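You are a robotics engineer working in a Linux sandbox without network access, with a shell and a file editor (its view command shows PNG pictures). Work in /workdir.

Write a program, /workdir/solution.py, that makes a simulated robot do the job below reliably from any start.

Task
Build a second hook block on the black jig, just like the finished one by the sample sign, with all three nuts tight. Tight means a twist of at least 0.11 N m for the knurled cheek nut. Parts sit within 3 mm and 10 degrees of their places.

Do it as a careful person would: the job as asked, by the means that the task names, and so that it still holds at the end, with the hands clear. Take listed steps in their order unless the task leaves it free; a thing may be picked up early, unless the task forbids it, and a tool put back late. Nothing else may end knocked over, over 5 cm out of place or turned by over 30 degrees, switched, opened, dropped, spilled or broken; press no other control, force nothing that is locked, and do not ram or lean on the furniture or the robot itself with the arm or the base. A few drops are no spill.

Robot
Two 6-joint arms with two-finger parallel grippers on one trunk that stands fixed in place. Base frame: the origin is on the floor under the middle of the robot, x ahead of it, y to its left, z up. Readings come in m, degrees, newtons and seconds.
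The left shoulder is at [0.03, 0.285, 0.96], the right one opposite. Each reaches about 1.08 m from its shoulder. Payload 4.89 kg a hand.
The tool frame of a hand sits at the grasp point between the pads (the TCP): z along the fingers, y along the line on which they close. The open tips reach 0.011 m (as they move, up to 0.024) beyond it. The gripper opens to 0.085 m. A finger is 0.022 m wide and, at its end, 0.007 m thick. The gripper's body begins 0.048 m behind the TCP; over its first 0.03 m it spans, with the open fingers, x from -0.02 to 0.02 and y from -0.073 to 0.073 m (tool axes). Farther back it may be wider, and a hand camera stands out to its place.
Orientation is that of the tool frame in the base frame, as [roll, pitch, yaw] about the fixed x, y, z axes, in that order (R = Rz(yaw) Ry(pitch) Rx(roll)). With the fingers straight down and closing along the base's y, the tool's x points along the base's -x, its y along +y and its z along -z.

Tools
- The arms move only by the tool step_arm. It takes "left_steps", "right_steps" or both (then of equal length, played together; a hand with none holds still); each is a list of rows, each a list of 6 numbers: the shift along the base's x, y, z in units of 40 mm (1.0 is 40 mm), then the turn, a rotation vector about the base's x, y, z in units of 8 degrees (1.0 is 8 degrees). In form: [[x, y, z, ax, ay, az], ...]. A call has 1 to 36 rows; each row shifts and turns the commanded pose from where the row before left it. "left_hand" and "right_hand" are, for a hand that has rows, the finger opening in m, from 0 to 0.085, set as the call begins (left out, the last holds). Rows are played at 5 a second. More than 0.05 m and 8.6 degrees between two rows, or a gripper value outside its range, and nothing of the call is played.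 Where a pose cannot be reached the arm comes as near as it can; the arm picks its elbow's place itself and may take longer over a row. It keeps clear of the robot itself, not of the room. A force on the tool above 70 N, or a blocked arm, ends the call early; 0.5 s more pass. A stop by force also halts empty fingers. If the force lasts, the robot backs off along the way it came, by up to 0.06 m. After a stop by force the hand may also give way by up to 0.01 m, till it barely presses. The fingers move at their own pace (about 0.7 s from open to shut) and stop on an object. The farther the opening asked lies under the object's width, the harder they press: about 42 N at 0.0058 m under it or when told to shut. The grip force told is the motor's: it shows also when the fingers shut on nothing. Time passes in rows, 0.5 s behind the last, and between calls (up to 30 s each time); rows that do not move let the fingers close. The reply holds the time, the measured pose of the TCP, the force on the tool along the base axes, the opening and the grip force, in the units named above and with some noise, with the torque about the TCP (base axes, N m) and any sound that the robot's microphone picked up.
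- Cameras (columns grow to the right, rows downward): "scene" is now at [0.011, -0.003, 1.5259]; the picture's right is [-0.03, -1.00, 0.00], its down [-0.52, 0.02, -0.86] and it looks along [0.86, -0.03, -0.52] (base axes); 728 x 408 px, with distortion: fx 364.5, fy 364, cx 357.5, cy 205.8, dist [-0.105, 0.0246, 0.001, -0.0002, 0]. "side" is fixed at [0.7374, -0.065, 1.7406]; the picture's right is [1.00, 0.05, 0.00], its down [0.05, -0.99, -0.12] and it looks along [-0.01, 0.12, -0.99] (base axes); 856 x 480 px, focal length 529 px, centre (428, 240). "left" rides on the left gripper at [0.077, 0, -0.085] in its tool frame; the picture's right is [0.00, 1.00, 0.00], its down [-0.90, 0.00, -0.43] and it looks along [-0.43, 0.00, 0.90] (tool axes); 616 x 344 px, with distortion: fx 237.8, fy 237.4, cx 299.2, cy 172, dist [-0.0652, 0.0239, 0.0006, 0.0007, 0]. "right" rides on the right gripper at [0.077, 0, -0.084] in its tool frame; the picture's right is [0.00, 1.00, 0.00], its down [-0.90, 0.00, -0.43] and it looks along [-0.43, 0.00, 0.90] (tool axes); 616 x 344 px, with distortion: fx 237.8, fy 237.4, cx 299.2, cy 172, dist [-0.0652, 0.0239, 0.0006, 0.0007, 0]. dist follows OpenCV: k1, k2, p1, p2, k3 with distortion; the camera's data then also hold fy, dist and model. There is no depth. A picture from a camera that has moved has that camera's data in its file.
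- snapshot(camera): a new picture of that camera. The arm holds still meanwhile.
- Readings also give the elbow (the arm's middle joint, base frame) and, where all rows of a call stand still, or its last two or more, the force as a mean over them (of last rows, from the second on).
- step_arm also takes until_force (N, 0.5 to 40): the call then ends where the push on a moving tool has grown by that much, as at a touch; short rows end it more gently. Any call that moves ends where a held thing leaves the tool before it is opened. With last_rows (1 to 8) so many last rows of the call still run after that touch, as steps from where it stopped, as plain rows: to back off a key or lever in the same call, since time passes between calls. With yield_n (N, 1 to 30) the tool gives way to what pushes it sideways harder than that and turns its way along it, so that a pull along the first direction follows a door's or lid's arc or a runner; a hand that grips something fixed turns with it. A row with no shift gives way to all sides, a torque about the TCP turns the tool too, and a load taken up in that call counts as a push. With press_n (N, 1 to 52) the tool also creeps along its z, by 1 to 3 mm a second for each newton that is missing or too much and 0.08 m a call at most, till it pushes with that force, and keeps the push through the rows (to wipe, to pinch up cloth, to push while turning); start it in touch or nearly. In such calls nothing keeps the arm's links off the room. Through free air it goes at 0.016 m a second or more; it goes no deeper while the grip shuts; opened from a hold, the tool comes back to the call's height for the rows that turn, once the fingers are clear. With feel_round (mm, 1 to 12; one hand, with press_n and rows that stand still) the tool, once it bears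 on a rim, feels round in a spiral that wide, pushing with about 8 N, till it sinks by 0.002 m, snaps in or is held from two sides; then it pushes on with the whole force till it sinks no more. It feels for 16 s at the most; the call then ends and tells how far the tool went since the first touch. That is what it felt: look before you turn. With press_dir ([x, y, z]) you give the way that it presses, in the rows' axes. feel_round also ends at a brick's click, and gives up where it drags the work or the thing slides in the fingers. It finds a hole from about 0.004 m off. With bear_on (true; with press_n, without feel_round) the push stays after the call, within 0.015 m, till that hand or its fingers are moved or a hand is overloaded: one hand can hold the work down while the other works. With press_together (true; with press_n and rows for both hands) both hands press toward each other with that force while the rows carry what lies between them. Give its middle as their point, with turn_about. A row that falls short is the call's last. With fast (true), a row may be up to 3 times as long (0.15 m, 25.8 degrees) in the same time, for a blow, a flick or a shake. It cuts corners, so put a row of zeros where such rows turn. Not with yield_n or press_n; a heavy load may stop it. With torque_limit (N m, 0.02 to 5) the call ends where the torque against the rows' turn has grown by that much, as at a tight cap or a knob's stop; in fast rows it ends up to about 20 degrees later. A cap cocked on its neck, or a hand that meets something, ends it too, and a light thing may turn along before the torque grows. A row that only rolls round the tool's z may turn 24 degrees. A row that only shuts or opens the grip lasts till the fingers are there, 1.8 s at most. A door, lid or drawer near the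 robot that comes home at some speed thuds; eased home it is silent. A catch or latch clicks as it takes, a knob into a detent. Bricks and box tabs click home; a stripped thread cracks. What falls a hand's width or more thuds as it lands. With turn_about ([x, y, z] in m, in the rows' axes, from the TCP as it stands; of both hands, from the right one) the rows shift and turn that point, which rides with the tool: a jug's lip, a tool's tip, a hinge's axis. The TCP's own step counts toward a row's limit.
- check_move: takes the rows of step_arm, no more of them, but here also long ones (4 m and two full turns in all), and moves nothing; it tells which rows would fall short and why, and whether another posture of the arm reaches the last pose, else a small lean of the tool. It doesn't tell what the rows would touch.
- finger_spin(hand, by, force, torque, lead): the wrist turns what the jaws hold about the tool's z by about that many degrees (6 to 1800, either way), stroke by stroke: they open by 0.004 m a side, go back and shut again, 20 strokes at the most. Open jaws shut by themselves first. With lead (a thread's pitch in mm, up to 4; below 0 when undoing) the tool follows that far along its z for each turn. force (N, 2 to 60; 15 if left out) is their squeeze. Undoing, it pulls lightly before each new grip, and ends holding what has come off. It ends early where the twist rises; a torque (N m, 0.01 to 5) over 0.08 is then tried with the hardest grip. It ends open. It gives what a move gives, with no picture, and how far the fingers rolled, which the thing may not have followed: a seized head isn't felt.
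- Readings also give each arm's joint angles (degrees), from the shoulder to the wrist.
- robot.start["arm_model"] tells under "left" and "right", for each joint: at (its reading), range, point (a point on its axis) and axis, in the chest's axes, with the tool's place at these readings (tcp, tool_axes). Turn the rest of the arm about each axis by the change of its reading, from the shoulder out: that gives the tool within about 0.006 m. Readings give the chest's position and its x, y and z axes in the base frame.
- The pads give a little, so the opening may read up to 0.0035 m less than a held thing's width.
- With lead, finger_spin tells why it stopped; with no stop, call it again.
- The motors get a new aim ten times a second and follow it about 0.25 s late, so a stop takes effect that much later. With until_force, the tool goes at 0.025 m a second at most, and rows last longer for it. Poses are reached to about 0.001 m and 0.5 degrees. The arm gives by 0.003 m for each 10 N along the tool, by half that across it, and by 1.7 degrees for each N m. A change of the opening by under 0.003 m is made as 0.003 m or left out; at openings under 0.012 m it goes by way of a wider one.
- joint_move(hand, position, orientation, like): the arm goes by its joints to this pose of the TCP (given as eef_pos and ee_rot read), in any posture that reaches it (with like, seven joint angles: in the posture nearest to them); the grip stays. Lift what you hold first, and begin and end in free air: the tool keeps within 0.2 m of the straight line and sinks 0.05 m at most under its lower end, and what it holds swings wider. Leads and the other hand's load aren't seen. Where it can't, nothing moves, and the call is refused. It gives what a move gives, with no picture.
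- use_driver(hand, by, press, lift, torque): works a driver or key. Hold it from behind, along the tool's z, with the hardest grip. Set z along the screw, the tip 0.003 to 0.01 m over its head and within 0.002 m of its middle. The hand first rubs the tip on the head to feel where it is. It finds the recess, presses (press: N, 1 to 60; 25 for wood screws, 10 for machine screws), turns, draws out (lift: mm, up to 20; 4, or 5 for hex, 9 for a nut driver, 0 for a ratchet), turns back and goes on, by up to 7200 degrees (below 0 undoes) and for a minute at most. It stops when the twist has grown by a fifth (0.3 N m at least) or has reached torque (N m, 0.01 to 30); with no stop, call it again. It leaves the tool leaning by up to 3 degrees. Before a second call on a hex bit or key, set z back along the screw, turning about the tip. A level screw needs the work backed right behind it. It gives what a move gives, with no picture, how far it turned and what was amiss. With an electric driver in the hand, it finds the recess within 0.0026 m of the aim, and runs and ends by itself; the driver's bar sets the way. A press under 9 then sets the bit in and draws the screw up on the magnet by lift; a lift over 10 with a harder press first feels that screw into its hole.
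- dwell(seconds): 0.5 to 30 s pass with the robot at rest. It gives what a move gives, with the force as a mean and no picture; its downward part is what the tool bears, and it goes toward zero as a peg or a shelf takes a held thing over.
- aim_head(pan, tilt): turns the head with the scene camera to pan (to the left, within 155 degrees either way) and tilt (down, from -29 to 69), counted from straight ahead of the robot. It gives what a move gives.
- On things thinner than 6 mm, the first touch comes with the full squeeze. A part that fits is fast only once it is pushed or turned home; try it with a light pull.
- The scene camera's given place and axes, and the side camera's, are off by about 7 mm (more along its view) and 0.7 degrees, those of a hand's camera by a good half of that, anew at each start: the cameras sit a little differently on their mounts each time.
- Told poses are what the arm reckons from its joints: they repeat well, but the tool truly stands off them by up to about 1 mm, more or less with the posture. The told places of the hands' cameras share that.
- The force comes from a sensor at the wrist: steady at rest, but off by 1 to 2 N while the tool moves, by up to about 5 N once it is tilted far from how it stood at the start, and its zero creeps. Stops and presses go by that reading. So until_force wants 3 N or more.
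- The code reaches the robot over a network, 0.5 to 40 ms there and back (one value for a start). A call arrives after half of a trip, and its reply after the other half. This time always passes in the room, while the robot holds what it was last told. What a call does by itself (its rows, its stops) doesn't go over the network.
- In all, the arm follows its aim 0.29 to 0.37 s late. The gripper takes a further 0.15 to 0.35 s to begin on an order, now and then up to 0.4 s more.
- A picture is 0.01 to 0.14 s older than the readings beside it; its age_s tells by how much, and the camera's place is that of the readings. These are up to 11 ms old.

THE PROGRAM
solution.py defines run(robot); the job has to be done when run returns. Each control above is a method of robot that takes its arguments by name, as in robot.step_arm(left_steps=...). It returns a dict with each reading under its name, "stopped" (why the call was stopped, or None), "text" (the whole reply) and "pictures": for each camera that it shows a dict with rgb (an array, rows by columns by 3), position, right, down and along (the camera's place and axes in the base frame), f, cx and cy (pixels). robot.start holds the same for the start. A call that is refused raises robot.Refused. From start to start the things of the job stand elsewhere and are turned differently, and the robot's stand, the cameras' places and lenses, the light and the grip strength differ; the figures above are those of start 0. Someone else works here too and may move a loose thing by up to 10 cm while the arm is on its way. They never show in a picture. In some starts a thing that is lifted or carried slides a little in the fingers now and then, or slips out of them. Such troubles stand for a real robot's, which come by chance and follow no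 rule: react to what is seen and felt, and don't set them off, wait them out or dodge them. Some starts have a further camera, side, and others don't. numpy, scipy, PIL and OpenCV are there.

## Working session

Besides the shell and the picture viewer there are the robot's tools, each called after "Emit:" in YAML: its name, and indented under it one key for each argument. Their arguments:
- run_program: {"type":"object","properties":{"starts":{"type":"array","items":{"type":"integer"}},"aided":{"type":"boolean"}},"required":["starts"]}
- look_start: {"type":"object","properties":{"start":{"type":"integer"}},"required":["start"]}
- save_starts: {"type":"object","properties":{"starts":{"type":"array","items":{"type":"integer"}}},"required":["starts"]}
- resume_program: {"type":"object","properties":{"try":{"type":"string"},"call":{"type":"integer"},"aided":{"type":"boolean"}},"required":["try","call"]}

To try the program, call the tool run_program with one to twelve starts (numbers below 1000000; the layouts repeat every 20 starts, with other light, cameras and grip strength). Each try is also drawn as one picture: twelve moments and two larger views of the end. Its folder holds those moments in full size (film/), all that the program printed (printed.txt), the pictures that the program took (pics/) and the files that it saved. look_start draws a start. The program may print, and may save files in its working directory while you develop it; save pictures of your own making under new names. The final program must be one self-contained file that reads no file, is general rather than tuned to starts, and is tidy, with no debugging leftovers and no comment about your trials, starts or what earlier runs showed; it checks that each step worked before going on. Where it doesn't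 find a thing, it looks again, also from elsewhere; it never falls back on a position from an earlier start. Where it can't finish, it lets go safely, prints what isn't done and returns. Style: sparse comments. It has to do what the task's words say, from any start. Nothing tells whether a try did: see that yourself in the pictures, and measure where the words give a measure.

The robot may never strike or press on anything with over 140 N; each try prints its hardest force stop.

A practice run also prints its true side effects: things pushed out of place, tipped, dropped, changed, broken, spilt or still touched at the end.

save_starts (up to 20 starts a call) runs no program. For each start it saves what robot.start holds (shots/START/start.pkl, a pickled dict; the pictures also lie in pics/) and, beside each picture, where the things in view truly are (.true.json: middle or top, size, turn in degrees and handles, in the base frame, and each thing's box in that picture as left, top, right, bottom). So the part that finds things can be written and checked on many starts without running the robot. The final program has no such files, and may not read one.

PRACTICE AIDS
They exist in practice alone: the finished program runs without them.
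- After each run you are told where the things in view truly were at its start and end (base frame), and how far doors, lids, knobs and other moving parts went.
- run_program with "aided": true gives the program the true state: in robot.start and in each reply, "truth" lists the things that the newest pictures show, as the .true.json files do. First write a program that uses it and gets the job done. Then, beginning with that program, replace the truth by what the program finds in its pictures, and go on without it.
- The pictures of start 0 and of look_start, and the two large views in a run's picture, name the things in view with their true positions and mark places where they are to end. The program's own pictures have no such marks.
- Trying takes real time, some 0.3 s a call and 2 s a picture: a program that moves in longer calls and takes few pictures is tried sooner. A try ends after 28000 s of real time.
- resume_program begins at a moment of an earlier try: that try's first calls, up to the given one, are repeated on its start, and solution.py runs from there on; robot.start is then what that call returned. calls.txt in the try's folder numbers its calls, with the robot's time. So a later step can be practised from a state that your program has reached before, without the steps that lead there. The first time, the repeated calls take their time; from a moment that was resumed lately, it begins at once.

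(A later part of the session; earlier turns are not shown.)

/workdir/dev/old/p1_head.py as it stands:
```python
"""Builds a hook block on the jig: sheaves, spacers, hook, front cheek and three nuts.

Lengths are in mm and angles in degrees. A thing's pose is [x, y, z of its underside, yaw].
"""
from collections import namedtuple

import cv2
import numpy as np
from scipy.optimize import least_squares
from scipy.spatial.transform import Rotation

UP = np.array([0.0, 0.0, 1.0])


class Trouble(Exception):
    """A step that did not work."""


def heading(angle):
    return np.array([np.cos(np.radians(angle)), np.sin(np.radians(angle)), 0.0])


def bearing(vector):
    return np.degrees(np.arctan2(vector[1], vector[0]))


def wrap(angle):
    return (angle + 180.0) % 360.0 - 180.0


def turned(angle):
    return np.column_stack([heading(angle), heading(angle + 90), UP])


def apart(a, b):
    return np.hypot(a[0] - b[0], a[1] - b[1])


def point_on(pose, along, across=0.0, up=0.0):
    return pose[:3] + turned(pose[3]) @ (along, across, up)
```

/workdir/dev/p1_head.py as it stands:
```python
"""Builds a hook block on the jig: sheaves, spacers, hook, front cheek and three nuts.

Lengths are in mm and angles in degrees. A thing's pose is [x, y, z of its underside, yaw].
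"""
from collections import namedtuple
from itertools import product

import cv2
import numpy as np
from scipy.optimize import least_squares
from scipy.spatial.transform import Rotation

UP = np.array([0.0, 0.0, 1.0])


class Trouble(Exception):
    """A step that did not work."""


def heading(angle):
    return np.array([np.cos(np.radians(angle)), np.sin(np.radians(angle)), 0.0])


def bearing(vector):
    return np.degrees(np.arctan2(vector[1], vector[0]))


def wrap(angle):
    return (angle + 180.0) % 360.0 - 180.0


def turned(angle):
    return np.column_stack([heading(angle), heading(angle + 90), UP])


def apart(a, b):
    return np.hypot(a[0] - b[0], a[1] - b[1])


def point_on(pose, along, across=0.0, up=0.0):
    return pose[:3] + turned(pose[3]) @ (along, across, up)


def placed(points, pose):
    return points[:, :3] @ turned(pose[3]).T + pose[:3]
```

```bash
cd /workdir; cat dev/p6_job.py
```

```text
# ---------------------------------------------------------------- the job

ATTEMPTS = 6
OVERVIEWS = ((700, 0), (560, 0), (820, -200), (820, 200), (600, -300), (600, 300))
SNUG, ENOUGH, TIGHT = 0.09, 0.12, 0.155  # N m


class Thing:
    def __init__(self, kind, pose):
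        self.kind, self.pose = kind, np.array(pose, float)
        self.raised, self.blocked = 0.0, []

    def penalty(self, yaw):
        """Hand yaws near one at which the fingers met something are avoided."""
        return sum(30 * np.cos(np.radians(yaw - other)) ** 2 for other in self.blocked)


class Hold:
    """A part in the fingers, and the place it was taken from."""

    def __init__(self, arm, kind, pose, lean):
        self.arm, self.kind, self.origin, self.lean = arm, kind, pose.copy(), lean
        self.offset = (pose[:3] - arm.tcp) @ arm.axes
        self.twist = pose[3] - arm.yaw
        self.seen = self.offset

    def pose(self):
        return np.r_[self.arm.tcp + self.arm.axes @ self.offset, self.arm.yaw + self.twist]

    def hand_at(self, pose, up=0.0):
        """TCP, yaw and lean that bring the part to up over pose."""
        yaw = pose[3] - self.twist
        return pose[:3] + up * UP - tool_axes(yaw, self.lean) @ self.offset, yaw, self.lean


class Job:
    def __init__(self, robot):
        self.rig = Rig(robot)
        self.jig = self.sample = self.rest = self.active = self.hold = None
        self.loose, self.done, self.tight, self.known, self.blocked = [], [], [], [], []
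        self.surveys, self.stale = 0, True

    # ------------------------------------------------------------ what is where

    @property
    def bench(self):
        return self.jig[2] - JIG_HEIGHT

    @property
    def safe_height(self):
        return self.jig[2] + PIN_TIP + 10

    def seat_pose(self, seat):
        return np.r_[point_on(self.jig, seat.along, up=seat.height), self.jig[3]]

    def things(self, kind):
        return [thing for thing in self.loose if thing.kind is kind]

    def wanted(self, kind):
        return sum(seat.kind is kind for seat in SEATS[len(self.done):])

    def blocks(self, without=None):
        blocks = placed_blocks(JIG_BLOCKS, self.jig)
        for known, pose in ((SAMPLE.blocks, self.sample), (REST_BLOCKS, self.rest)):
            if pose is not None:
                blocks += placed_blocks(known, pose)
        for seat in self.done:
            blocks += placed_blocks(seat.kind.blocks, self.seat_pose(seat))
        for thing in self.loose:
            if thing is not without:
                blocks += placed_blocks(thing.kind.blocks, thing.pose)
        return blocks

    def outline(self):
        """The jig's edges as seen from above, with the parts that are on it."""
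        lines = JIG.lines
        for seat in self.done:
            cover = placed_blocks(seat.kind.blocks, np.array([seat.along, 0, seat.height, 0]))
            lines = np.vstack([lines[gaps(lines, cover) >= 0],
                               shifted(seat.kind.shape, seat.along, seat.height).lines])
        return shape([lines])

    def screens(self, over=0.0):
        """Drums for the parts on the jig that stand higher than over and hide what is behind them."""
        drums = [(seat.along + along + x, 0, radius + 0.5, seat.height + (7 if radius > 12 and top > 8 else 0),
                  seat.height + top) for seat in self.done for along, length, _, radius, top in seat.kind.blocks
                 for x in np.linspace(-length, length, int(length / 4) + 1)]
        return np.array([drum for drum in drums if drum[4] > over]).reshape(-1, 5)

    # ------------------------------------------------------------ getting about

    def rise(self, arm):
        if self.jig is not None and arm.lowest < self.safe_height - 6:
            arm.move(arm.tcp + (self.safe_height - arm.lowest) * UP, stride=20)

    def park(self, arm):
        self.rise(arm)
        arm.move(np.array([430.0, 380 * arm.side, 1020]), 180, 0)

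    def travel(self, arm, tcp, yaw, lean, opening=None):
        if self.active is not arm:
            self.park(self.rig.left if arm is self.rig.right else self.rig.right)
            self.active = arm
        self.rise(arm)
        arm.move(arm.drawn_in(tcp, yaw, lean), yaw, lean, opening=opening)

    def nearest_arm(self, point):
        return min(self.rig.arms, key=lambda arm: apart(arm.foot, point))

    def look_down(self, arm, point, height, yaw, lean=0, opening=None, back=70.0):
        """A picture from over point, with the TCP at that height and the fingers out of the way."""
        slant = np.radians(lean)
        back = (back - (height - point[2]) * np.sin(slant)) / np.cos(slant)
        self.travel(arm, np.r_[point[:2], height] - back * heading(yaw), yaw, lean, opening)
        return arm.look()

    def look_from(self, point, turn, opening=85):
        arm = self.nearest_arm(point)
        self.jig[2] = arm.bench + JIG_HEIGHT
        return self.look_down(arm, point, self.jig[2] + 75, arm.swing(point) + 180 + turn, 0, opening, 50)

    # ------------------------------------------------------------ finding

    def find_jig(self):
        model = self.outline()
        heights = np.arange(725.0, 826, 25) if self.sample is None else [self.jig[2]]
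        for spot in OVERVIEWS:
            arm = self.nearest_arm(spot)
            self.travel(arm, np.r_[spot, 1020.0], 180, 0, opening=85)
            view = arm.look()
            if self.sample is not None:
                view.mask(placed(SAMPLE_SHAPE.lines, self.sample))
            rough = best_of(matches(view, model, view.ahead(z), 330, np.arange(0, 360, 4.0), 2.5)[0]
                            for z in heights)
            match = matches(view, model, rough.pose, 8, around(rough.pose[3], 4), 1.2)[0]
            dbg('find_jig', rough.pose, rough.support, match.pose, match.support)
            if match.support > 0.48:
                self.jig = match.pose
                return
        raise Trouble("the jig was not found")

    def calibrate(self, arm):
        """Looks at the bare jig from several sides to learn how the hand's camera really sits."""
        views, poses = [], []
        for turn, lean, ahead in ((0, 15, 10), (-70, 0, 20), (0, 0, 60), (70, 0, 20), (0, 0, 0)):
            yaw = arm.swing(self.jig) + 180 + turn
            self.travel(arm, self.jig[:3] - ahead * heading(yaw) + 80 * UP, yaw, lean, opening=85)
            arm.mount = np.zeros(6)
            view = arm.look()
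            rough = best_of(matches(view, JIG, self.jig + (0, 0, dz, 0), 25, around(self.jig[3], 3), 1.0)[0]
                            for dz in (-10, -5, 0, 5, 10))
            found = fit([view], JIG, rough.pose, (0, 1, 2, 3), (4, 3, 2, 1.25))
            dbg('cal', rough.pose, rough.support, found.pose, found.support)
            if found.support > 0.5:
                views.append(view)
                poses.append(found.pose)
        if len(views) < 4 or np.ptp(poses, axis=0)[:2].max() > 20:
            raise Trouble("the jig is not where it was seen")
        arm.mount, self.jig = fit_mount(views, poses)
        arm.bench = self.bench
        dbg('mount', arm.name, arm.mount, self.jig)

    def prepare(self):
        self.find_jig()
        for arm in self.rig.arms:
            if arm.bench is None:
                self.calibrate(arm)

    def see_jig(self, view):
        """Takes the jig's exact place from a close view; tells whether it was there."""
        closed = any(seat.kind is CHEEK for seat in self.done)
        screens = self.screens(STACK + PLATE if closed else 0)
        rough = matches(view, self.outline(), self.jig, 12, around(self.jig[3], 4), 0.8)[0]
        found = fit([view], CLOSED_BLOCK if closed else JIG, rough.pose, (0, 1, 3), screens=screens)
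        if not closed:
            found = fit([view], BACK_CHEEK, found.pose, (0, 1, 3), (2, 1.25), screens)
        dbg('jig', rough.support, found.pose, found.support)
        if found.support > 0.42:
            self.jig = found.pose
        return found.support > 0.42

    def check_jig(self):
        for turn in (0, 50, -50, 0, 90):
            if self.see_jig(self.look_from(self.jig, turn)):
                return
            if turn:
                self.find_jig()
        raise Trouble("the jig can't be made out")

    def survey(self):
        """Looks over the bench round the jig, from other spots each time, and lists the loose parts."""
        shift, turn, height = ((0, 0, 115), (45, 25, 130), (-45, -25, 130))[self.surveys % 3]
        self.surveys += 1
        spots = [point_on(self.jig, along + shift, across + shift / 2)
                 for along, across in ((280, -120), (280, 0), (95, 0), (95, -120),
                                       (-95, -120), (-95, 0), (-280, 0), (-280, -120))]
        views, yaw = [], self.jig[3] - 90 + turn
        for spot in sorted(spots, key=lambda spot: self.nearest_arm(spot) is not self.active):
            views.append(self.look_down(self.nearest_arm(spot), spot, self.jig[2] + height, yaw, 0, 85, 27))
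        self.loose, self.stale = [], False
        samples = search(views, SAMPLE, self.bench)
        if samples and samples[0].support > 0.55:
            self.sample = samples[0].pose
        if self.sample is None:
            self.stale = True
            raise Trouble("the sample was not found")
        for kind in filter(self.wanted, PARTS):
            heights = (REST_HEIGHT, 0) if kind is CHEEK else (0,)
            found = [each for up in heights for each in search(views, kind, self.bench + up)]
            for pose, support in sorted(found, key=lambda each: -each.support):
                if support < (0.66 if kind.is_round else 0.55) or len(self.things(kind)) == self.wanted(kind):
                    break
                if room_at(pose, self.blocks()) > 3 or kind is CHEEK and apart(pose, self.jig) > 40:
                    dbg('seen', kind.name, pose, support)
                    self.note(kind, pose)

    def note(self, kind, pose):
        thing = Thing(kind, pose)
        thing.raised = REST_HEIGHT if pose[2] > self.bench + REST_HEIGHT / 2 else 0
        thing.blocked = [yaw for place, yaw in self.blocked if apart(place, pose) < 10]
        if thing.raised and self.rest is None:
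            self.rest = thing.pose.copy()
        self.loose.append(thing)
        self.known.append(pose[:2].copy())
        return thing

    def is_seated(self, seat, view=None):
        """Whether a part of the seat's kind is seen on it, in that view or from other sides."""
        kind = seat.kind
        for turn in (0, 60, -60):
            pose = self.seat_pose(seat)
            seen = view if view and not turn else self.look_from(pose, turn)
            poses = [pose + (0, 0, up, 0) for up in ((0, 5) if kind is NUT else (0,))]
            if kind is HOOK:
                poses = [pose + (0, 0, 0, yaw) for yaw in around(0, 30, 6)]
            found = best_of(fit([seen], kind.shape, start, freedom(kind)) for start in poses)
            dbg('seated?', seat.name, turn, found.pose - pose, found.support, seen.shows(kind, found.pose))
            if found.support > 0.4 and apart(found.pose, pose) < 3 and seen.shows(kind, found.pose):
                return True
        return False

    # ------------------------------------------------------------ carrying

    def pick(self, thing, grasp):
        arm, yaw, lean = grasp
        kind, free = thing.kind, freedom(thing.kind)
        thing.pose[2] = arm.bench + thing.raised
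        lift = self.safe_height - thing.pose[2]
        middle = point_on(thing.pose, BOWL / 2 if kind is HOOK else 0)
        height = gripping(kind, thing.pose, yaw, lean)[2] + lift
        view = self.look_down(arm, middle, height, yaw, lean, kind.width + 2 * FINGER_PLAY,
                              70 if kind.is_round else 60)
        rough = matches(view, kind.shape, thing.pose, 14, around(thing.pose[3], 0 if kind.is_round else 8, 2), 0.7)[0]
        found = fit([view], kind.shape, rough.pose, free)
        dbg('found', kind.name, rough.support, found.pose, found.support, 'eye', (view.eye - found.pose[:3]) @ arm.axes)
        if found.support < 0.5:
            raise Trouble(f"the {kind.name} is not where it was seen")
        yaw += wrap(found.pose[3] - thing.pose[3])
        pose = thing.pose = found.pose

        tcp = gripping(kind, pose, yaw, lean)
        arm.move(tcp + lift * UP, yaw, lean)
        self.blocked.append((pose, yaw))
        arm.move(tcp + 4 * UP, yaw, lean, stride=5, until_force=5)
        arm.home_in(tcp + 4 * UP, yaw, lean)
        close = fit([arm.look()], kind.shape, pose, free)
        dbg('close', (close.pose - pose)[:3] @ arm.axes, close.support)
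        if close.support < 0.35 or apart(close.pose, pose) > 2.5:
            self.blocked.pop()
            raise Trouble(f"the {kind.name} has been moved")
        if not arm.sink(16, 3, 1) or abs(arm.lowest - arm.bench) > 4:
            raise Trouble("the bench was not felt where it was seen")
        self.blocked.pop()
        dbg('touch', arm.lowest, arm.bench)
        arm.move(np.r_[arm.tcp[:2], tcp[2] + arm.lowest - arm.bench])

        arm.jaws(kind.width - 8)
        self.hold = Hold(arm, kind, pose, lean)
        held = fit([arm.look()], kind.shape, pose, free)
        dbg('gripped', arm.width, arm.reading('grip_force'), 'top', (pose[:3] - arm.tcp) @ arm.axes, 'held', (held.pose[:3] - arm.tcp) @ arm.axes, held.pose[3] - pose[3], held.support)
        if not arm.holds(kind) or held.support < 0.3:
            raise Trouble(f"the {kind.name} is not gripped well")
        # The jaws centre the part across them; along them the view from above is the better one.
        across = arm.axes[:, 1]
        centred = held.pose[:3] if kind is CHEEK else (held.pose[:3] + arm.tcp) / 2
        pose = np.r_[pose[:3] + across * (across @ (centred - pose[:3])), held.pose[3]]
        self.hold = Hold(arm, kind, pose, lean)
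        self.hold.seen = (held.pose[:3] - arm.tcp) @ arm.axes
        self.loose.remove(thing)
        arm.move(*self.hold.hand_at(pose, lift), stride=15)

    def set_down(self, pose):
        hold, arm = self.hold, self.hold.arm
        if apart(hold.pose(), pose) > 3:
            arm.move(arm.tcp + max(0, self.safe_height - hold.pose()[2]) * UP, stride=15)
            arm.move(*hold.hand_at(pose, self.safe_height - pose[2]))
        arm.move(*hold.hand_at(pose, min(20, hold.pose()[2] - pose[2])), stride=15)
        arm.sink(24, 3)
        self.let_go()

    def let_go(self):
        arm, self.hold = self.hold.arm, None
        arm.jaws(arm.width + 9)
        self.rise(arm)

    def stage(self, thing):
        """Brings a part that no arm can take straight to its seat to a free spot between the arms."""
        hull, blocks = cv2.convexHull(np.float32([self.jig[:2], self.sample[:2], *self.known])), self.blocks(thing)
        spots = [np.r_[point_on(self.jig, along, across, -JIG_HEIGHT), 0]
                 for along in range(-250, 251, 20) for across in range(-160, 41, 20)]
        margin = np.hypot(*thing.kind.shape.lines[:, :2].T).max() + 20
        spots = [spot for spot in spots if room_at(spot, blocks) > margin
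                 and cv2.pointPolygonTest(hull, (float(spot[0]), float(spot[1])), True) > 0]
        spots.sort(key=lambda spot: max(apart(spot, arm.foot) for arm in self.rig.arms))
        plan = best_transfer(self.rig.arms, thing, spots[:3], True, blocks, self.safe_height)
        if not plan:
            raise Trouble(f"the {thing.kind.name} is out of reach")
        dbg('stage', plan.cost, plan.grasp.arm.name, plan.grasp[1:], plan.goal)
        self.pick(thing, plan.grasp)
        self.set_down(plan.goal)
        return self.note(thing.kind, plan.goal)

    def check_hold(self, view):
        """Makes sure that the part has not slid in the fingers, and blanks it out of the view."""
        hold, arm, kind = self.hold, self.hold.arm, self.hold.kind
        held = fit([view], kind.shape, hold.pose(), freedom(kind))
        slide = np.linalg.norm((held.pose[:3] - arm.tcp) @ arm.axes - hold.seen)
        turn = held.pose[3] - hold.pose()[3]
        dbg('held', arm.width, (held.pose[:3] - arm.tcp) @ arm.axes - hold.seen, turn, held.support)
        if not arm.holds(kind) or held.support < 0.33 or slide > 2 or abs(turn) > 5:
            raise Trouble(f"the {kind.name} has slid in the fingers")
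        hold.twist += turn
        lines = kind.shape.lines[:, :3] * (1.1, 1.1, 1)
        view.mask(placed(np.vstack([lines, lines * (1, 1, 0)]), held.pose))

    def put(self, seat, yaw):
        """Lowers the held part onto its pin; where it stops short, it tries a little aside."""
        hold, arm, kind = self.hold, self.hold.arm, seat.kind
        self.jig[2] = arm.bench + JIG_HEIGHT
        goal = np.r_[self.seat_pose(seat)[:3], yaw]
        tcp, hand_yaw, lean = hold.hand_at(goal, self.safe_height - goal[2])
        aside = 60 * heading(hand_yaw + 90) * (kind is CHEEK)
        aside *= np.sign(aside @ (arm.foot - tcp))
        middle = np.r_[(goal[:2] + self.jig[:2]) / 2, self.jig[2] + STACK]
        view = self.look_down(arm, middle + aside, tcp[2], hand_yaw, lean, back=55)
        self.check_hold(view)
        if not self.see_jig(view):
            raise Trouble("the jig is not where it was seen")
        goal = np.r_[self.seat_pose(seat)[:3], yaw if kind.is_round else self.jig[3]]
        arm.move(*hold.hand_at(goal, self.safe_height - goal[2]))
        height = PIN_TIP + 0.5 - seat.height
        arm.move(*hold.hand_at(goal, height + 2), stride=4, until_force=5)
        for along, across in ((0, 0), (1, 0), (-1, 0), (0, 1), (0, -1), (2, 0), (-2, 0), (1, 1), (1, -1)):
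            aim = goal + np.r_[1.1 * arm.axes[:2, :2] @ (along, across), 0, 0]
            arm.home_in(*hold.hand_at(aim, height + 2))
            dbg('over', along, across, (hold.pose()[:3] - goal[:3]) @ arm.axes, wrap(hold.pose()[3] - goal[3]))
            arm.sink(height + 4, 4, 1 if height < 15 else 2)
            height = hold.pose()[2] - goal[2]
            dbg('sunk', height, (hold.pose()[:3] - goal[:3]) @ arm.axes, arm.reading('wrist_force'))
            if height < (7.3 if kind is NUT else 2.5):
                break
            arm.move(arm.tcp + 2 * UP)
        else:
            raise Trouble(f"the {seat.name} does not go onto its pin")
        if seat.height == 0:
            arm.move(arm.tcp + 1.5 * UP)
        self.let_go()

    def install(self, seat):
        kind = seat.kind
        if self.stale or not self.things(kind):
            self.survey()
            if len(self.things(kind)) < self.wanted(kind) and self.is_seated(seat):
                return self.done.append(seat)
        if not self.things(kind):
            raise Trouble(f"the {kind.name} was not found")

        def plan_for(thing):
            return best_transfer(self.rig.arms, thing, [self.seat_pose(seat)], kind.is_round,
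                                 self.blocks(thing), self.safe_height), thing

        plan, thing = min(map(plan_for, self.things(kind)), key=lambda pair: pair[0].cost if pair[0] else np.inf)
        if not plan or abs(plan.grasp.lean) > 24 and apart(thing.pose, self.nearest_arm(thing.pose).foot) > 900:
            plan, thing = plan_for(self.stage(thing))
        if not plan:
            raise Trouble(f"the {seat.name}'s place is out of reach")
        dbg('=== plan', seat.name, plan.cost, plan.grasp.arm.name, plan.grasp[1:], plan.goal[3] - thing.pose[3])
        self.pick(thing, plan.grasp)
        self.put(seat, plan.goal[3])
        if not self.is_seated(seat, plan.grasp.arm.look()):
            raise Trouble(f"the {seat.name} is not on its pin")
        self.done.append(seat)

    # ------------------------------------------------------------ finishing

    def hook_error(self):
        """How far the hook is swung away from the block's axis."""
        for turn in (0, 60, -60):
            view = self.look_from(point_on(self.jig, HOOK_PIN), turn)
            if self.see_jig(view):
                pose = self.seat_pose(HOOK_SEAT)
                rough = matches(view, BOWL_SHAPE, pose, 1, around(pose[3], 60, 2))[0]
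                found = fit([view], BOWL_SHAPE, np.r_[pose[:3], rough.pose[3]], (3,))
                dbg('hook', rough.support, found.pose[3] - pose[3], found.support)
                if found.support > 0.35 and view.shows(HOOK, found.pose):
                    return found.pose[3] - pose[3]
        raise Trouble("the hook can't be made out")

    def straighten_hook(self):
        """Closes the fingers loosely on the hook's bowl, which swings it into line."""
        error = self.hook_error()
        if abs(error) < 4:
            return
        bowl = HOOK._replace(width=30, grip=2)
        pose = np.r_[point_on(self.jig, HOOK_PIN + BOWL + 1, up=HOOK_SEAT.height), self.jig[3]]
        blocks = placed_blocks(CHEEK.blocks, self.seat_pose(SEATS[5]))
        cost, arm, yaw, lean = min(((pose_cost(arm, bowl, pose, yaw, lean, blocks, self.safe_height) + abs(lean),
                                     arm, yaw, lean) for arm, yaw, lean
                                    in product(self.rig.arms, hand_yaws(bowl, pose), LEANS)), key=lambda way: way[0])
        if np.isinf(cost):
            raise Trouble("the hook is out of reach")
        tcp = gripping(bowl, pose, yaw, lean)
        opening = bowl.width + 10 + 2 * BOWL * abs(np.sin(np.radians(error)))
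        self.travel(arm, tcp + (self.safe_height - pose[2]) * UP, yaw, lean, opening)
        arm.move(tcp, yaw, lean, stride=5, until_force=5)
        arm.home_in(tcp, yaw, lean)
        arm.jaws(bowl.width + 1)
        arm.jaws(bowl.width + 10)
        if abs(self.hook_error()) > 6:
            raise Trouble("the hook is askew")

    def tighten(self, seat):
        """Runs a nut down its thread in strokes and tightens it by the twist felt at the wrist."""
        stroke = best_stroke(self.rig.arms, self.seat_pose(seat), self.blocks_beside(seat), self.safe_height)
        if not stroke:
            raise Trouble(f"the {seat.name} is out of reach")
        arm, lean, first, last = stroke
        dbg('=== stroke', seat.name, arm.name, lean, first, last)
        self.jig[2] = arm.bench + JIG_HEIGHT
        middle = (first + last) / 2
        if not self.see_jig(self.look_down(arm, self.seat_pose(seat), self.jig[2] + 75, middle, lean, 28, 55)):
            raise Trouble("the jig is not where it was seen")
        centre = self.seat_pose(seat)[:3]

        tcp = gripping(NUT, np.r_[centre, 0], first, lean) + 1.2 * UP
        arm.move(tcp + 20 * UP, first, lean)
        arm.move(tcp, first, lean, stride=4, until_force=5)
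        turns, best = 0.0, 0.0
        while best < ENOUGH and turns < 9:
            arm.home_in(tcp, first, lean)
            arm.jaws(NUT.width - 8)
            if not arm.holds(NUT):
                raise Trouble(f"the {seat.name} is not between the fingers")
            rest = arm.twist()
            dbg('stroke', turns, arm.width, arm.reading('grip_force'), arm.reading('wrist_force'), arm.reading('wrist_torque'), arm.tcp - centre)
            while arm.yaw > last + 6 and best < ENOUGH:
                if not arm.orbit(last - arm.yaw, torque_limit=SNUG):
                    break
                dbg('limit', arm.yaw - first, arm.reading('wrist_force'), arm.reading('wrist_torque'))
                best = self.snug_up(arm, rest, last)
            turns += (first - arm.yaw) / 360
            dbg('end', turns, arm.reading('wrist_force'), arm.reading('wrist_torque'))
            arm.jaws(NUT.width + 8)
            if best < ENOUGH:
                arm.orbit(first - arm.yaw)
        self.rise(arm)
        if best < ENOUGH:
            raise Trouble(f"the {seat.name} does not get tight")
        found = fit([arm.look()], NUT_SHAPE, self.seat_pose(seat), (0, 1))
        dbg('tight', seat.name, best, turns, found.pose - self.seat_pose(seat), found.support)
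        self.tight.append(seat)

    def blocks_beside(self, seat):
        return [block for block in self.blocks() if apart(block, self.seat_pose(seat)) > 1 or block[5] > 12]

    def snug_up(self, arm, rest, last):
        """Turns on in small steps till the nut is tight or the fingers slip; gives the twist reached."""
        felt = [arm.twist() - rest]
        while len(felt) < 14 and arm.yaw > last and felt[-1] < TIGHT and max(felt[-3:]) > SNUG / 2:
            arm.orbit(-4)
            felt.append(arm.twist() - rest)
        dbg('snug', np.array(felt) * 10)
        return max(felt)

    def recover(self):
        """Frees the hand, putting back what it holds, and looks at the jig anew."""
        self.stale = True
        if self.hold and self.hold.arm.holds(self.hold.kind):
            self.set_down(self.hold.origin)
        self.hold = None
        if self.active:
            if self.active.reading("grip_force") > 5:
                self.active.jaws(self.active.width + 9)
            self.rise(self.active)
        if all(arm.bench for arm in self.rig.arms):
            self.check_jig()

    def insist(self, step, *arguments):
        for attempt in range(ATTEMPTS):
            try:
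                if attempt:
                    self.recover()
                return step(*arguments)
            except Trouble as trouble:
                dbg('!!! TROUBLE', trouble, self.active.tcp, self.active.width)
                print(f'[{_N[0]}]', str(trouble)[:70])  # dbg
                self.active.look()  # dbg
                if attempt == ATTEMPTS - 1:
                    raise

    def build(self):
        self.insist(self.prepare)
        for seat in SEATS:
            self.insist(self.install, seat)
            if seat.kind is CHEEK:
                self.insist(self.straighten_hook)
            if seat.kind is NUT and SPIN:
                self.insist(self.tighten, seat)
        self.insist(self.straighten_hook)

    def withdraw(self):
        try:
            if self.hold and self.hold.arm.holds(self.hold.kind):
                self.set_down(self.hold.origin)
        finally:
            if self.active:
                if self.active.reading("grip_force") > 5:
                    self.active.jaws(self.active.width + 9)
                self.park(self.active)


def run(robot):
    job, faults = Job(robot), []
    for step in (job.build, job.withdraw):
        try:
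            step()
        except (Trouble, robot.Refused) as trouble:
            faults.append(str(trouble))
    left = [f"{seat.name} not fitted" for seat in SEATS[len(job.done):]]
    left += [f"{seat.name} not tight" for seat in job.done if seat.kind is NUT and seat not in job.tight]
    if faults:
        print("Not finished:", "; ".join(faults + left))
    else:
        print("The hook block is built and its three nuts are tight.")
```

```bash
cd /workdir; ls runs; ls runs/*015* | head -40; cat dev/lg.py | head -60; cat dev/off.py
```

```text
002_start2
003_start2
004_start2
005_start2
006_start2
007_start2
008_start2
009_start2
010_start2
011_start13
011_start18
011_start3
011_start30
011_start4
011_start5
011_start7
011_start9
012_start3
013_start3
014_start3
015_start20
015_start21
015_start26
015_start28
015_start31
015_start32
runs/015_start20:
calls.txt
dbg.txt
film
film.png
log.pkl
pics
printed.txt
solution.py

runs/015_start21:
calls.txt
dbg.txt
film
film.png
log.pkl
pics
printed.txt
solution.py

runs/015_start26:
calls.txt
dbg.txt
film
film.png
log.pkl
pics
printed.txt
solution.py

runs/015_start28:
calls.txt
dbg.txt
film
film.png
log.pkl
pics
printed.txt
solution.py

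import sys, pickle, cv2, numpy as np, glob
def load(run):
    d = run if '/' in str(run) else glob.glob(f'/workdir/runs/{int(run):03d}_*')[0]
    log = pickle.load(open(d + '/log.pkl', 'rb'))
    return log
def pics(o):
    return {c: {**p, 'rgb': cv2.imdecode(p['rgb'], 1)} for c, p in (o.get('pictures') or {}).items()}
def tile(ims, cols, out='/workdir/view/m.png'):
    ims = list(ims)
    while len(ims) % cols: ims.append(ims[0]*0)
    cv2.imwrite(out, np.vstack([np.hstack(ims[i:i+cols]) for i in range(0, len(ims), cols)]))
if __name__ == '__main__':
    # run scale cols crop calls...
    a = sys.argv; log = load(a[1]); sc = float(a[2]); crop = None if a[4] == '-' else [int(x) for x in a[4].split(',')]
    idx = []
    for t in a[5:]:
        if ':' in t: lo, hi = map(int, t.split(':')); idx += [i for i in range(lo, min(hi+1, len(log))) if log[i][0] == 'snapshot']
        else: idx.append(int(t))
    ims = []
    for i in idx:
        im = list(pics(log[i][2]).values())[0]['rgb'][:, :, ::-1]
        if im.shape[0] != 344: im = cv2.resize(im, (616, 344))
        if crop: im = im[crop[1]:crop[3], crop[0]:crop[2]]
        im = cv2.resize(np.ascontiguousarray(im), None, fx=sc, fy=sc, interpolation=cv2.INTER_CUBIC)
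        cv2.putText(im, str(i), (4, 14), 0, 0.5, (0, 255, 0), 1); ims.append(im)
    tile(ims, int(a[3]))
import sys; sys.path.insert(0,'/workdir/dev')
from lg import *
exec(''.join(open('/workdir/dev/'+f).read() for f in ['p1_head.py','p2_shapes.py','p3_vision.py','p4_arm.py']))
np.set_printoptions(precision=2,suppress=True,linewidth=170)
def state(log,i):
    s={}
    for n,k,o in log[:i+1]: s.update(o)
    return s
def view(log,i,mount=np.zeros(6),cam=None):
    P=pics(log[i][2]); c=cam or list(P)[0]; v=View(P[c],np.array(mount,float)); s=state(log,i); v.cam=c
    if c in('left','right'):
        v.tcp=1000*np.array(s[c+'_eef_pos']); v.R=Rotation.from_euler('xyz',s[c+'_ee_rot'],degrees=True).as_matrix(); v.w=1000*s[c+'_width']
        v.mask_gripper(v.tcp,v.R,v.w)
    return v
def overlay(v,model,pose,half=40,sc=7,screens=(),tag='',marks=True):
    pose=np.array(pose,float)
    e=find_edges(v,model,pose,1.25,screens); px=v.project(e[0]@turned(pose[3]).T+pose[:3])
    c=np.round(v.project(pose[:3]+model.lines[:,:3].mean(0)@turned(pose[3]).T)).astype(int) if len(model.lines) else px.mean(0).astype(int)
    hx,hy=half if hasattr(half,'__len__') else (half,half)
    M=np.float32([[sc,0,-sc*(c[0]-hx)],[0,sc,-sc*(c[1]-hy)]])
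    im=v.rgb*(0.6+0.4*v.clear[...,None]); im=cv2.warpAffine(im,M,(int(2*hx*sc),int(2*hy*sc)),flags=cv2.INTER_CUBIC)
    im=np.clip(im,0,255).astype(np.uint8)[:,:,::-1].copy()
    if marks:
      for p,q,s in zip(px,e[1],e[4]):
        a=((p-c+(hx,hy))*sc).round().astype(int); b=((q-c+(hx,hy))*sc).round().astype(int)
        cv2.circle(im,tuple(map(int,a)),1,(0,255,0),-1)
        if s>0.3 and sc>3: cv2.line(im,tuple(map(int,a)),tuple(map(int,b)),(255,255,0),1)
    cv2.putText(im,str(tag),(4,14),0,0.5,(0,255,255),1)
    return im
import re, json, os
def runinfo(d):
    f=d+'/dbg.txt' if os.path.exists(d+'/dbg.txt') else d+'/printed.txt'
    L=open(f).read().split('\n'); M={}
    for l in L:
        m=re.search(r'mount (\w+) (\[.*?\]) (\[.*?\])',l)
        if m: M[m[1]]=(np.array(json.loads(m[2])),np.array(json.loads(m[3])))
    return L,M
def mview(log,i,M):
    c=list(log[i][2]['pictures'])[0]
    v=view(log,i,M[c][0]); v.bench=M[c][1][2]-16; return v
def flat(v,pose,half,res,dz=0):
    hx,hy=half if hasattr(half,'__len__') else (half,half)
    U,V=np.meshgrid(np.arange(-hx,hx,res)+res/2,-(np.arange(-hy,hy,res)+res/2))
    P=np.stack([U,V,U*0+dz],-1)@turned(pose[3]).T+pose[:3]
    return sample(v.rgb,v.project(P),cv2.INTER_CUBIC)
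```

```bash
cd /workdir; for s in 20 21 26 28 31; do echo "== $s"; grep -n -m1 "=== stroke" runs/015_start$s/dbg.txt; awk '/=== stroke/{c++} c==1' runs/015_start$s/dbg.txt | head -26 | cut -c1-200; done
```

```text
== 20
111:[217] === stroke middle nut right 0 354.89 34.89
[217] === stroke middle nut right 0 354.89 34.89
[219] jig 0.43 [880.3, -65.5, 776.03, 270.75] 0.67
[224] stroke 0.0 20.0 20.7 [0.3, -2.4, 1.1] [-0.14, 0.12, 0.0] [0.32, -0.4, 26.07]
[225] end 0.89 [-0.6, -3.1, 2.3] [-0.05, 0.16, -0.02]
[229] stroke 0.89 19.7 20.8 [0.1, -2.5, 0.7] [-0.26, 0.03, -0.03] [-0.18, -0.1, 26.07]
[230] end 1.78 [0.0, -2.7, 2.5] [-0.07, 0.16, 0.0]
[234] stroke 1.78 19.7 20.9 [0.4, -2.4, 0.6] [-0.11, 0.15, -0.01] [-0.28, 0.1, 26.37]
[235] end 2.67 [-0.2, -1.6, 3.7] [-0.19, 0.02, 0.01]
[239] stroke 2.67 20.0 21.2 [-0.5, -2.7, 0.9] [-0.08, 0.03, -0.02] [-0.48, -0.1, 25.67]
[240] end 3.55 [-0.7, -2.4, 2.4] [-0.1, 0.11, 0.02]
[244] stroke 3.55 20.0 21.1 [-0.3, -2.5, 0.5] [-0.11, 0.06, 0.0] [-0.48, -0.1, 25.87]
[245] end 4.44 [-0.6, -2.2, 1.7] [-0.09, 0.17, -0.01]
[250] stroke 4.44 20.0 20.8 [1.0, 0.9, 0.3] [-0.1, 0.17, -0.01] [-0.38, -0.2, 26.17]
[251] end 5.33 [0.3, 1.0, 3.1] [-0.13, 0.1, -0.03]
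[255] stroke 5.33 19.7 20.6 [0.4, 0.6, 0.5] [-0.07, 0.08, -0.02] [0.22, -0.2, 26.07]
[256] limit -229.49 [1.3, 0.4, 0.8] [-0.07, 0.06, -0.14]
[257] snug -1.1
[258] limit -237.59 [1.5, 0.6, 0.4] [-0.08, 0.18, -0.13]
[259] snug -0.8
[260] limit -242.19 [1.0, 0.7, 0.3] [-0.08, 0.09, -0.07]
[261] snug -0.2
[262] limit -247.99 [0.7, 0.2, 0.4] [-0.01, 0.04, -0.09]
[263] snug -0.4
[264] limit -257.19 [0.4, 0.8, 0.2] [-0.12, -0.01, -0.16]
[265] snug -1.2
[266] limit -264.59 [0.6, 0.0, 0.3] [-0.02, 0.13, -0.09]
== 21
== 26
96:[185] === stroke middle nut right 0 355.29 35.29
[185] === stroke middle nut right 0 355.29 35.29
[187] jig 0.57 [716.73, -102.6, 775.14, 225.36] 0.7
[191] stroke 0.0 19.5 28.7 [0.3, 0.0, -0.1] [0.01, 0.06, 0.02] [-0.04, 0.28, 26.26]
[192] end 0.89 [0.1, 0.6, 3.3] [-0.04, 0.06, 0.03]
[197] stroke 0.89 20.0 28.6 [0.4, 0.3, -0.3] [0.0, 0.08, 0.0] [-0.14, -0.22, 25.56]
[198] end 1.78 [0.1, 0.3, -0.2] [-0.02, 0.03, -0.01]
[202] stroke 1.78 20.0 28.9 [0.3, 0.9, -0.3] [-0.1, 0.06, 0.0] [-0.14, -0.22, 26.16]
[203] end 2.67 [-0.2, 0.0, 2.6] [0.0, 0.02, 0.03]
[207] stroke 2.67 19.5 28.1 [0.6, -0.4, -0.5] [0.08, 0.11, -0.01] [0.06, -0.02, 25.96]
[208] end 3.56 [-0.3, 0.7, 2.2] [-0.06, -0.05, 0.01]
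[212] stroke 3.56 19.5 29.0 [-0.5, -0.1, 0.0] [0.05, 0.0, 0.01] [-0.04, -0.22, 25.76]
[213] end 4.45 [0.7, 0.7, -0.6] [-0.11, 0.02, -0.01]
[217] stroke 4.45 20.0 29.1 [-0.3, 0.4, -0.4] [-0.03, -0.02, 0.01] [0.16, -0.02, 26.46]
[218] end 5.34 [0.7, 0.0, 3.0] [0.06, 0.1, 0.02]
[222] stroke 5.34 20.0 29.2 [0.7, 0.1, 0.4] [0.02, 0.11, -0.01] [-0.14, -0.22, 25.76]
[223] limit -224.99 [0.3, -1.4, -0.6] [0.18, 0.08, -0.11]
[224] snug -0.9
[225] limit -232.39 [0.0, -0.2, -0.2] [0.04, 0.03, -0.08]
[226] snug -0.4
[227] limit -241.29 [0.1, -0.1, 0.4] [0.02, 0.1, -0.06]
[228] snug -0.3
[229] limit -248.49 [0.1, -0.7, -0.1] [0.08, 0.04, -0.08]
[230] snug -0.5
[231] limit -255.49 [0.1, -0.3, 0.0] [0.07, 0.03, -0.13]
[232] snug -1.0
[233] limit -261.99 [0.0, -0.9, 0.0] [0.14, 0.05, -0.12]
== 28
110:[208] === stroke middle nut right 0 359.02 39.02
[208] === stroke middle nut right 0 359.02 39.02
[210] jig 0.68 [829.91, -14.72, 774.95, 270.24] 0.63
[214] stroke 0.0 20.1 23.9 [0.0, 0.1, 0.7] [-0.03, -0.01, 0.03] [-0.0, -0.48, 26.35]
[215] end 0.89 [0.0, -0.1, 2.9] [0.02, 0.01, -0.02]
[220] stroke 0.89 19.7 25.8 [0.2, -3.0, 0.7] [-0.03, 0.02, -0.02] [-0.2, -0.38, 26.65]
[221] end 1.78 [-0.4, -3.4, 2.2] [0.01, 0.05, 0.02]
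[225] stroke 1.78 19.7 25.9 [-0.1, -3.1, 0.0] [-0.18, -0.01, 0.01] [-0.0, -0.38, 26.05]
[226] end 2.66 [-0.5, -3.4, 2.2] [-0.06, 0.06, 0.03]
[231] stroke 2.66 19.7 25.8 [-0.2, -2.6, 0.3] [-0.06, 0.02, 0.01] [-0.0, -0.08, 26.05]
[232] end 3.55 [-0.3, -2.8, -0.1] [-0.08, 0.03, 0.02]
[237] stroke 3.55 20.1 25.2 [-0.2, 0.2, 0.1] [-0.04, -0.05, 0.02] [0.2, -0.28, 26.45]
[238] end 4.44 [0.6, 0.2, 2.7] [-0.03, 0.05, 0.04]
[242] stroke 4.44 20.1 25.8 [-0.1, 0.3, 0.0] [-0.04, -0.03, 0.01] [0.2, -0.28, 26.45]
[243] end 5.33 [0.4, 0.5, 3.2] [-0.01, 0.0, 0.03]
[247] stroke 5.33 19.7 26.1 [0.2, 0.0, -0.1] [-0.02, 0.02, 0.0] [0.1, -0.18, 26.15]
[248] limit -232.82 [0.3, 0.0, -0.5] [0.0, 0.03, -0.12]
[249] snug -1.1
[250] limit -238.72 [0.6, -0.3, 0.3] [0.05, 0.04, -0.08]
[251] snug -0.4
[252] limit -244.12 [0.3, 0.8, -0.1] [-0.1, -0.04, -0.1]
[253] snug -0.7
[254] limit -253.52 [0.3, 0.3, 0.8] [-0.06, -0.01, -0.11]
[255] snug -0.9
[256] limit -259.32 [0.0, -0.1, 0.1] [-0.01, -0.08, -0.11]
[257] snug -0.7
[258] limit -264.82 [-0.1, 0.0, 0.0] [0.0, -0.04, -0.09]
== 31
105:[212] === stroke middle nut left 0 316.61 -3.39
[212] === stroke middle nut left 0 316.61 -3.39
[215] jig 0.68 [682.08, 3.23, 775.09, 225.76] 0.66
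[219] stroke 0.0 19.9 18.1 [0.5, -0.5, 0.6] [0.04, -0.02, 0.01] [-0.08, -0.16, 27.11]
[220] end 0.89 [-0.2, 0.8, 2.8] [-0.1, -0.03, 0.0]
[224] stroke 0.89 19.7 18.6 [-1.0, 0.0, 1.0] [-0.03, -0.14, -0.03] [-0.18, -0.56, 26.51]
[225] end 1.78 [-0.3, 0.3, -0.3] [-0.06, -0.03, -0.02]
[230] stroke 1.78 19.7 19.7 [0.1, 0.3, 0.4] [-0.04, 0.01, -0.02] [-0.28, -0.06, 26.71]
[231] end 2.67 [0.8, -0.4, 3.1] [0.06, 0.05, -0.02]
[235] stroke 2.67 19.9 21.3 [-0.3, 0.4, 0.0] [-0.05, -0.03, 0.0] [0.02, 0.44, 27.31]
[236] end 3.56 [-0.1, 0.7, 3.0] [-0.04, 0.09, 0.0]
[242] stroke 3.56 19.9 21.5 [-0.2, -0.4, 0.4] [0.04, 0.02, 0.0] [0.02, -0.46, 26.81]
[243] end 4.45 [-0.3, -0.4, 3.2] [0.0, -0.05, -0.01]
[248] stroke 4.45 19.9 21.1 [-0.1, 0.4, 0.0] [-0.06, 0.0, 0.0] [-0.58, 0.04, 26.51]
[249] end 5.33 [-1.3, 0.0, 2.4] [-0.08, 0.05, 0.01]
[253] stroke 5.33 19.7 21.1 [-0.3, 0.2, 0.0] [-0.03, -0.06, -0.01] [-0.28, 0.14, 26.81]
[254] limit -234.81 [0.1, 0.7, 0.9] [-0.17, -0.1, -0.04]
[255] snug -0.1
[256] limit -250.11 [-0.8, 0.1, 1.1] [-0.09, -0.18, -0.11]
[257] snug -0.4
[258] limit -255.31 [-0.6, 0.2, 0.2] [-0.11, -0.13, -0.14]
[259] snug -0.6
[260] limit -262.41 [0.4, -0.1, 0.5] [-0.07, 0.03, -0.07]
[261] snug -0.2
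[262] limit -273.41 [0.1, 0.3, 0.5] [-0.1, 0.04, -0.15]
[263] snug -0.9
[264] limit -279.51 [-0.4, -0.4, 0.9] [0.01, -0.06, -0.13]
```

```bash
cd /workdir; for r in 012_start3 013_start3 014_start3; do echo "== $r"; tail -30 runs/$r/printed.txt | cut -c1-220; done; cat dev/ex4.py | tail -60
```

```text
== 012_start3
cpu 0.3
== 013_start3
cpu 0.3
== 014_start3
cpu 0.2
def run(robot):
    rig = Rig(robot); arm = rig.right
    def show(tag):
        dbg(tag, arm.tcp, round(arm.yaw,1), arm.width, arm.reading('grip_force'), arm.reading('wrist_force'), arm.reading('wrist_torque')[2], (rig.state.get('stopped') or '')[:80], rig.state['time'])
    def roll(a, step=24, **o):
        n=int(abs(a)/step+0.999)
        return arm.play([[0,0,0,0,0,a/n/8]]*n+[STILL]*2, **o)
    def nut():
        arm.look(); dbg([(t['name'],t['centre'],t['yaw']) for t in rig.state['truth'] if t['name'] in ('knurled cheek nut','iron assembly jig','front cheek') and t['centre'][0]>0.7])
    roll(130); show('open'); nut()
    arm.jaws(0); arm.play([STILL]*3); show('shut 0')
    for k in range(8):
        roll(-4); show('fine')
    nut()
    arm.jaws(28); show('open')
    r=rig.call('finger_spin', hand='right', by=90, lead=0.8, torque=0.3, force=60); show('spin'); dbg(r['text'][-300:]); nut()
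    r=rig.call('finger_spin', hand='right', by=90, lead=0.8, torque=0.14, force=60); show('spin'); dbg(r['text'][-300:]); nut()
```

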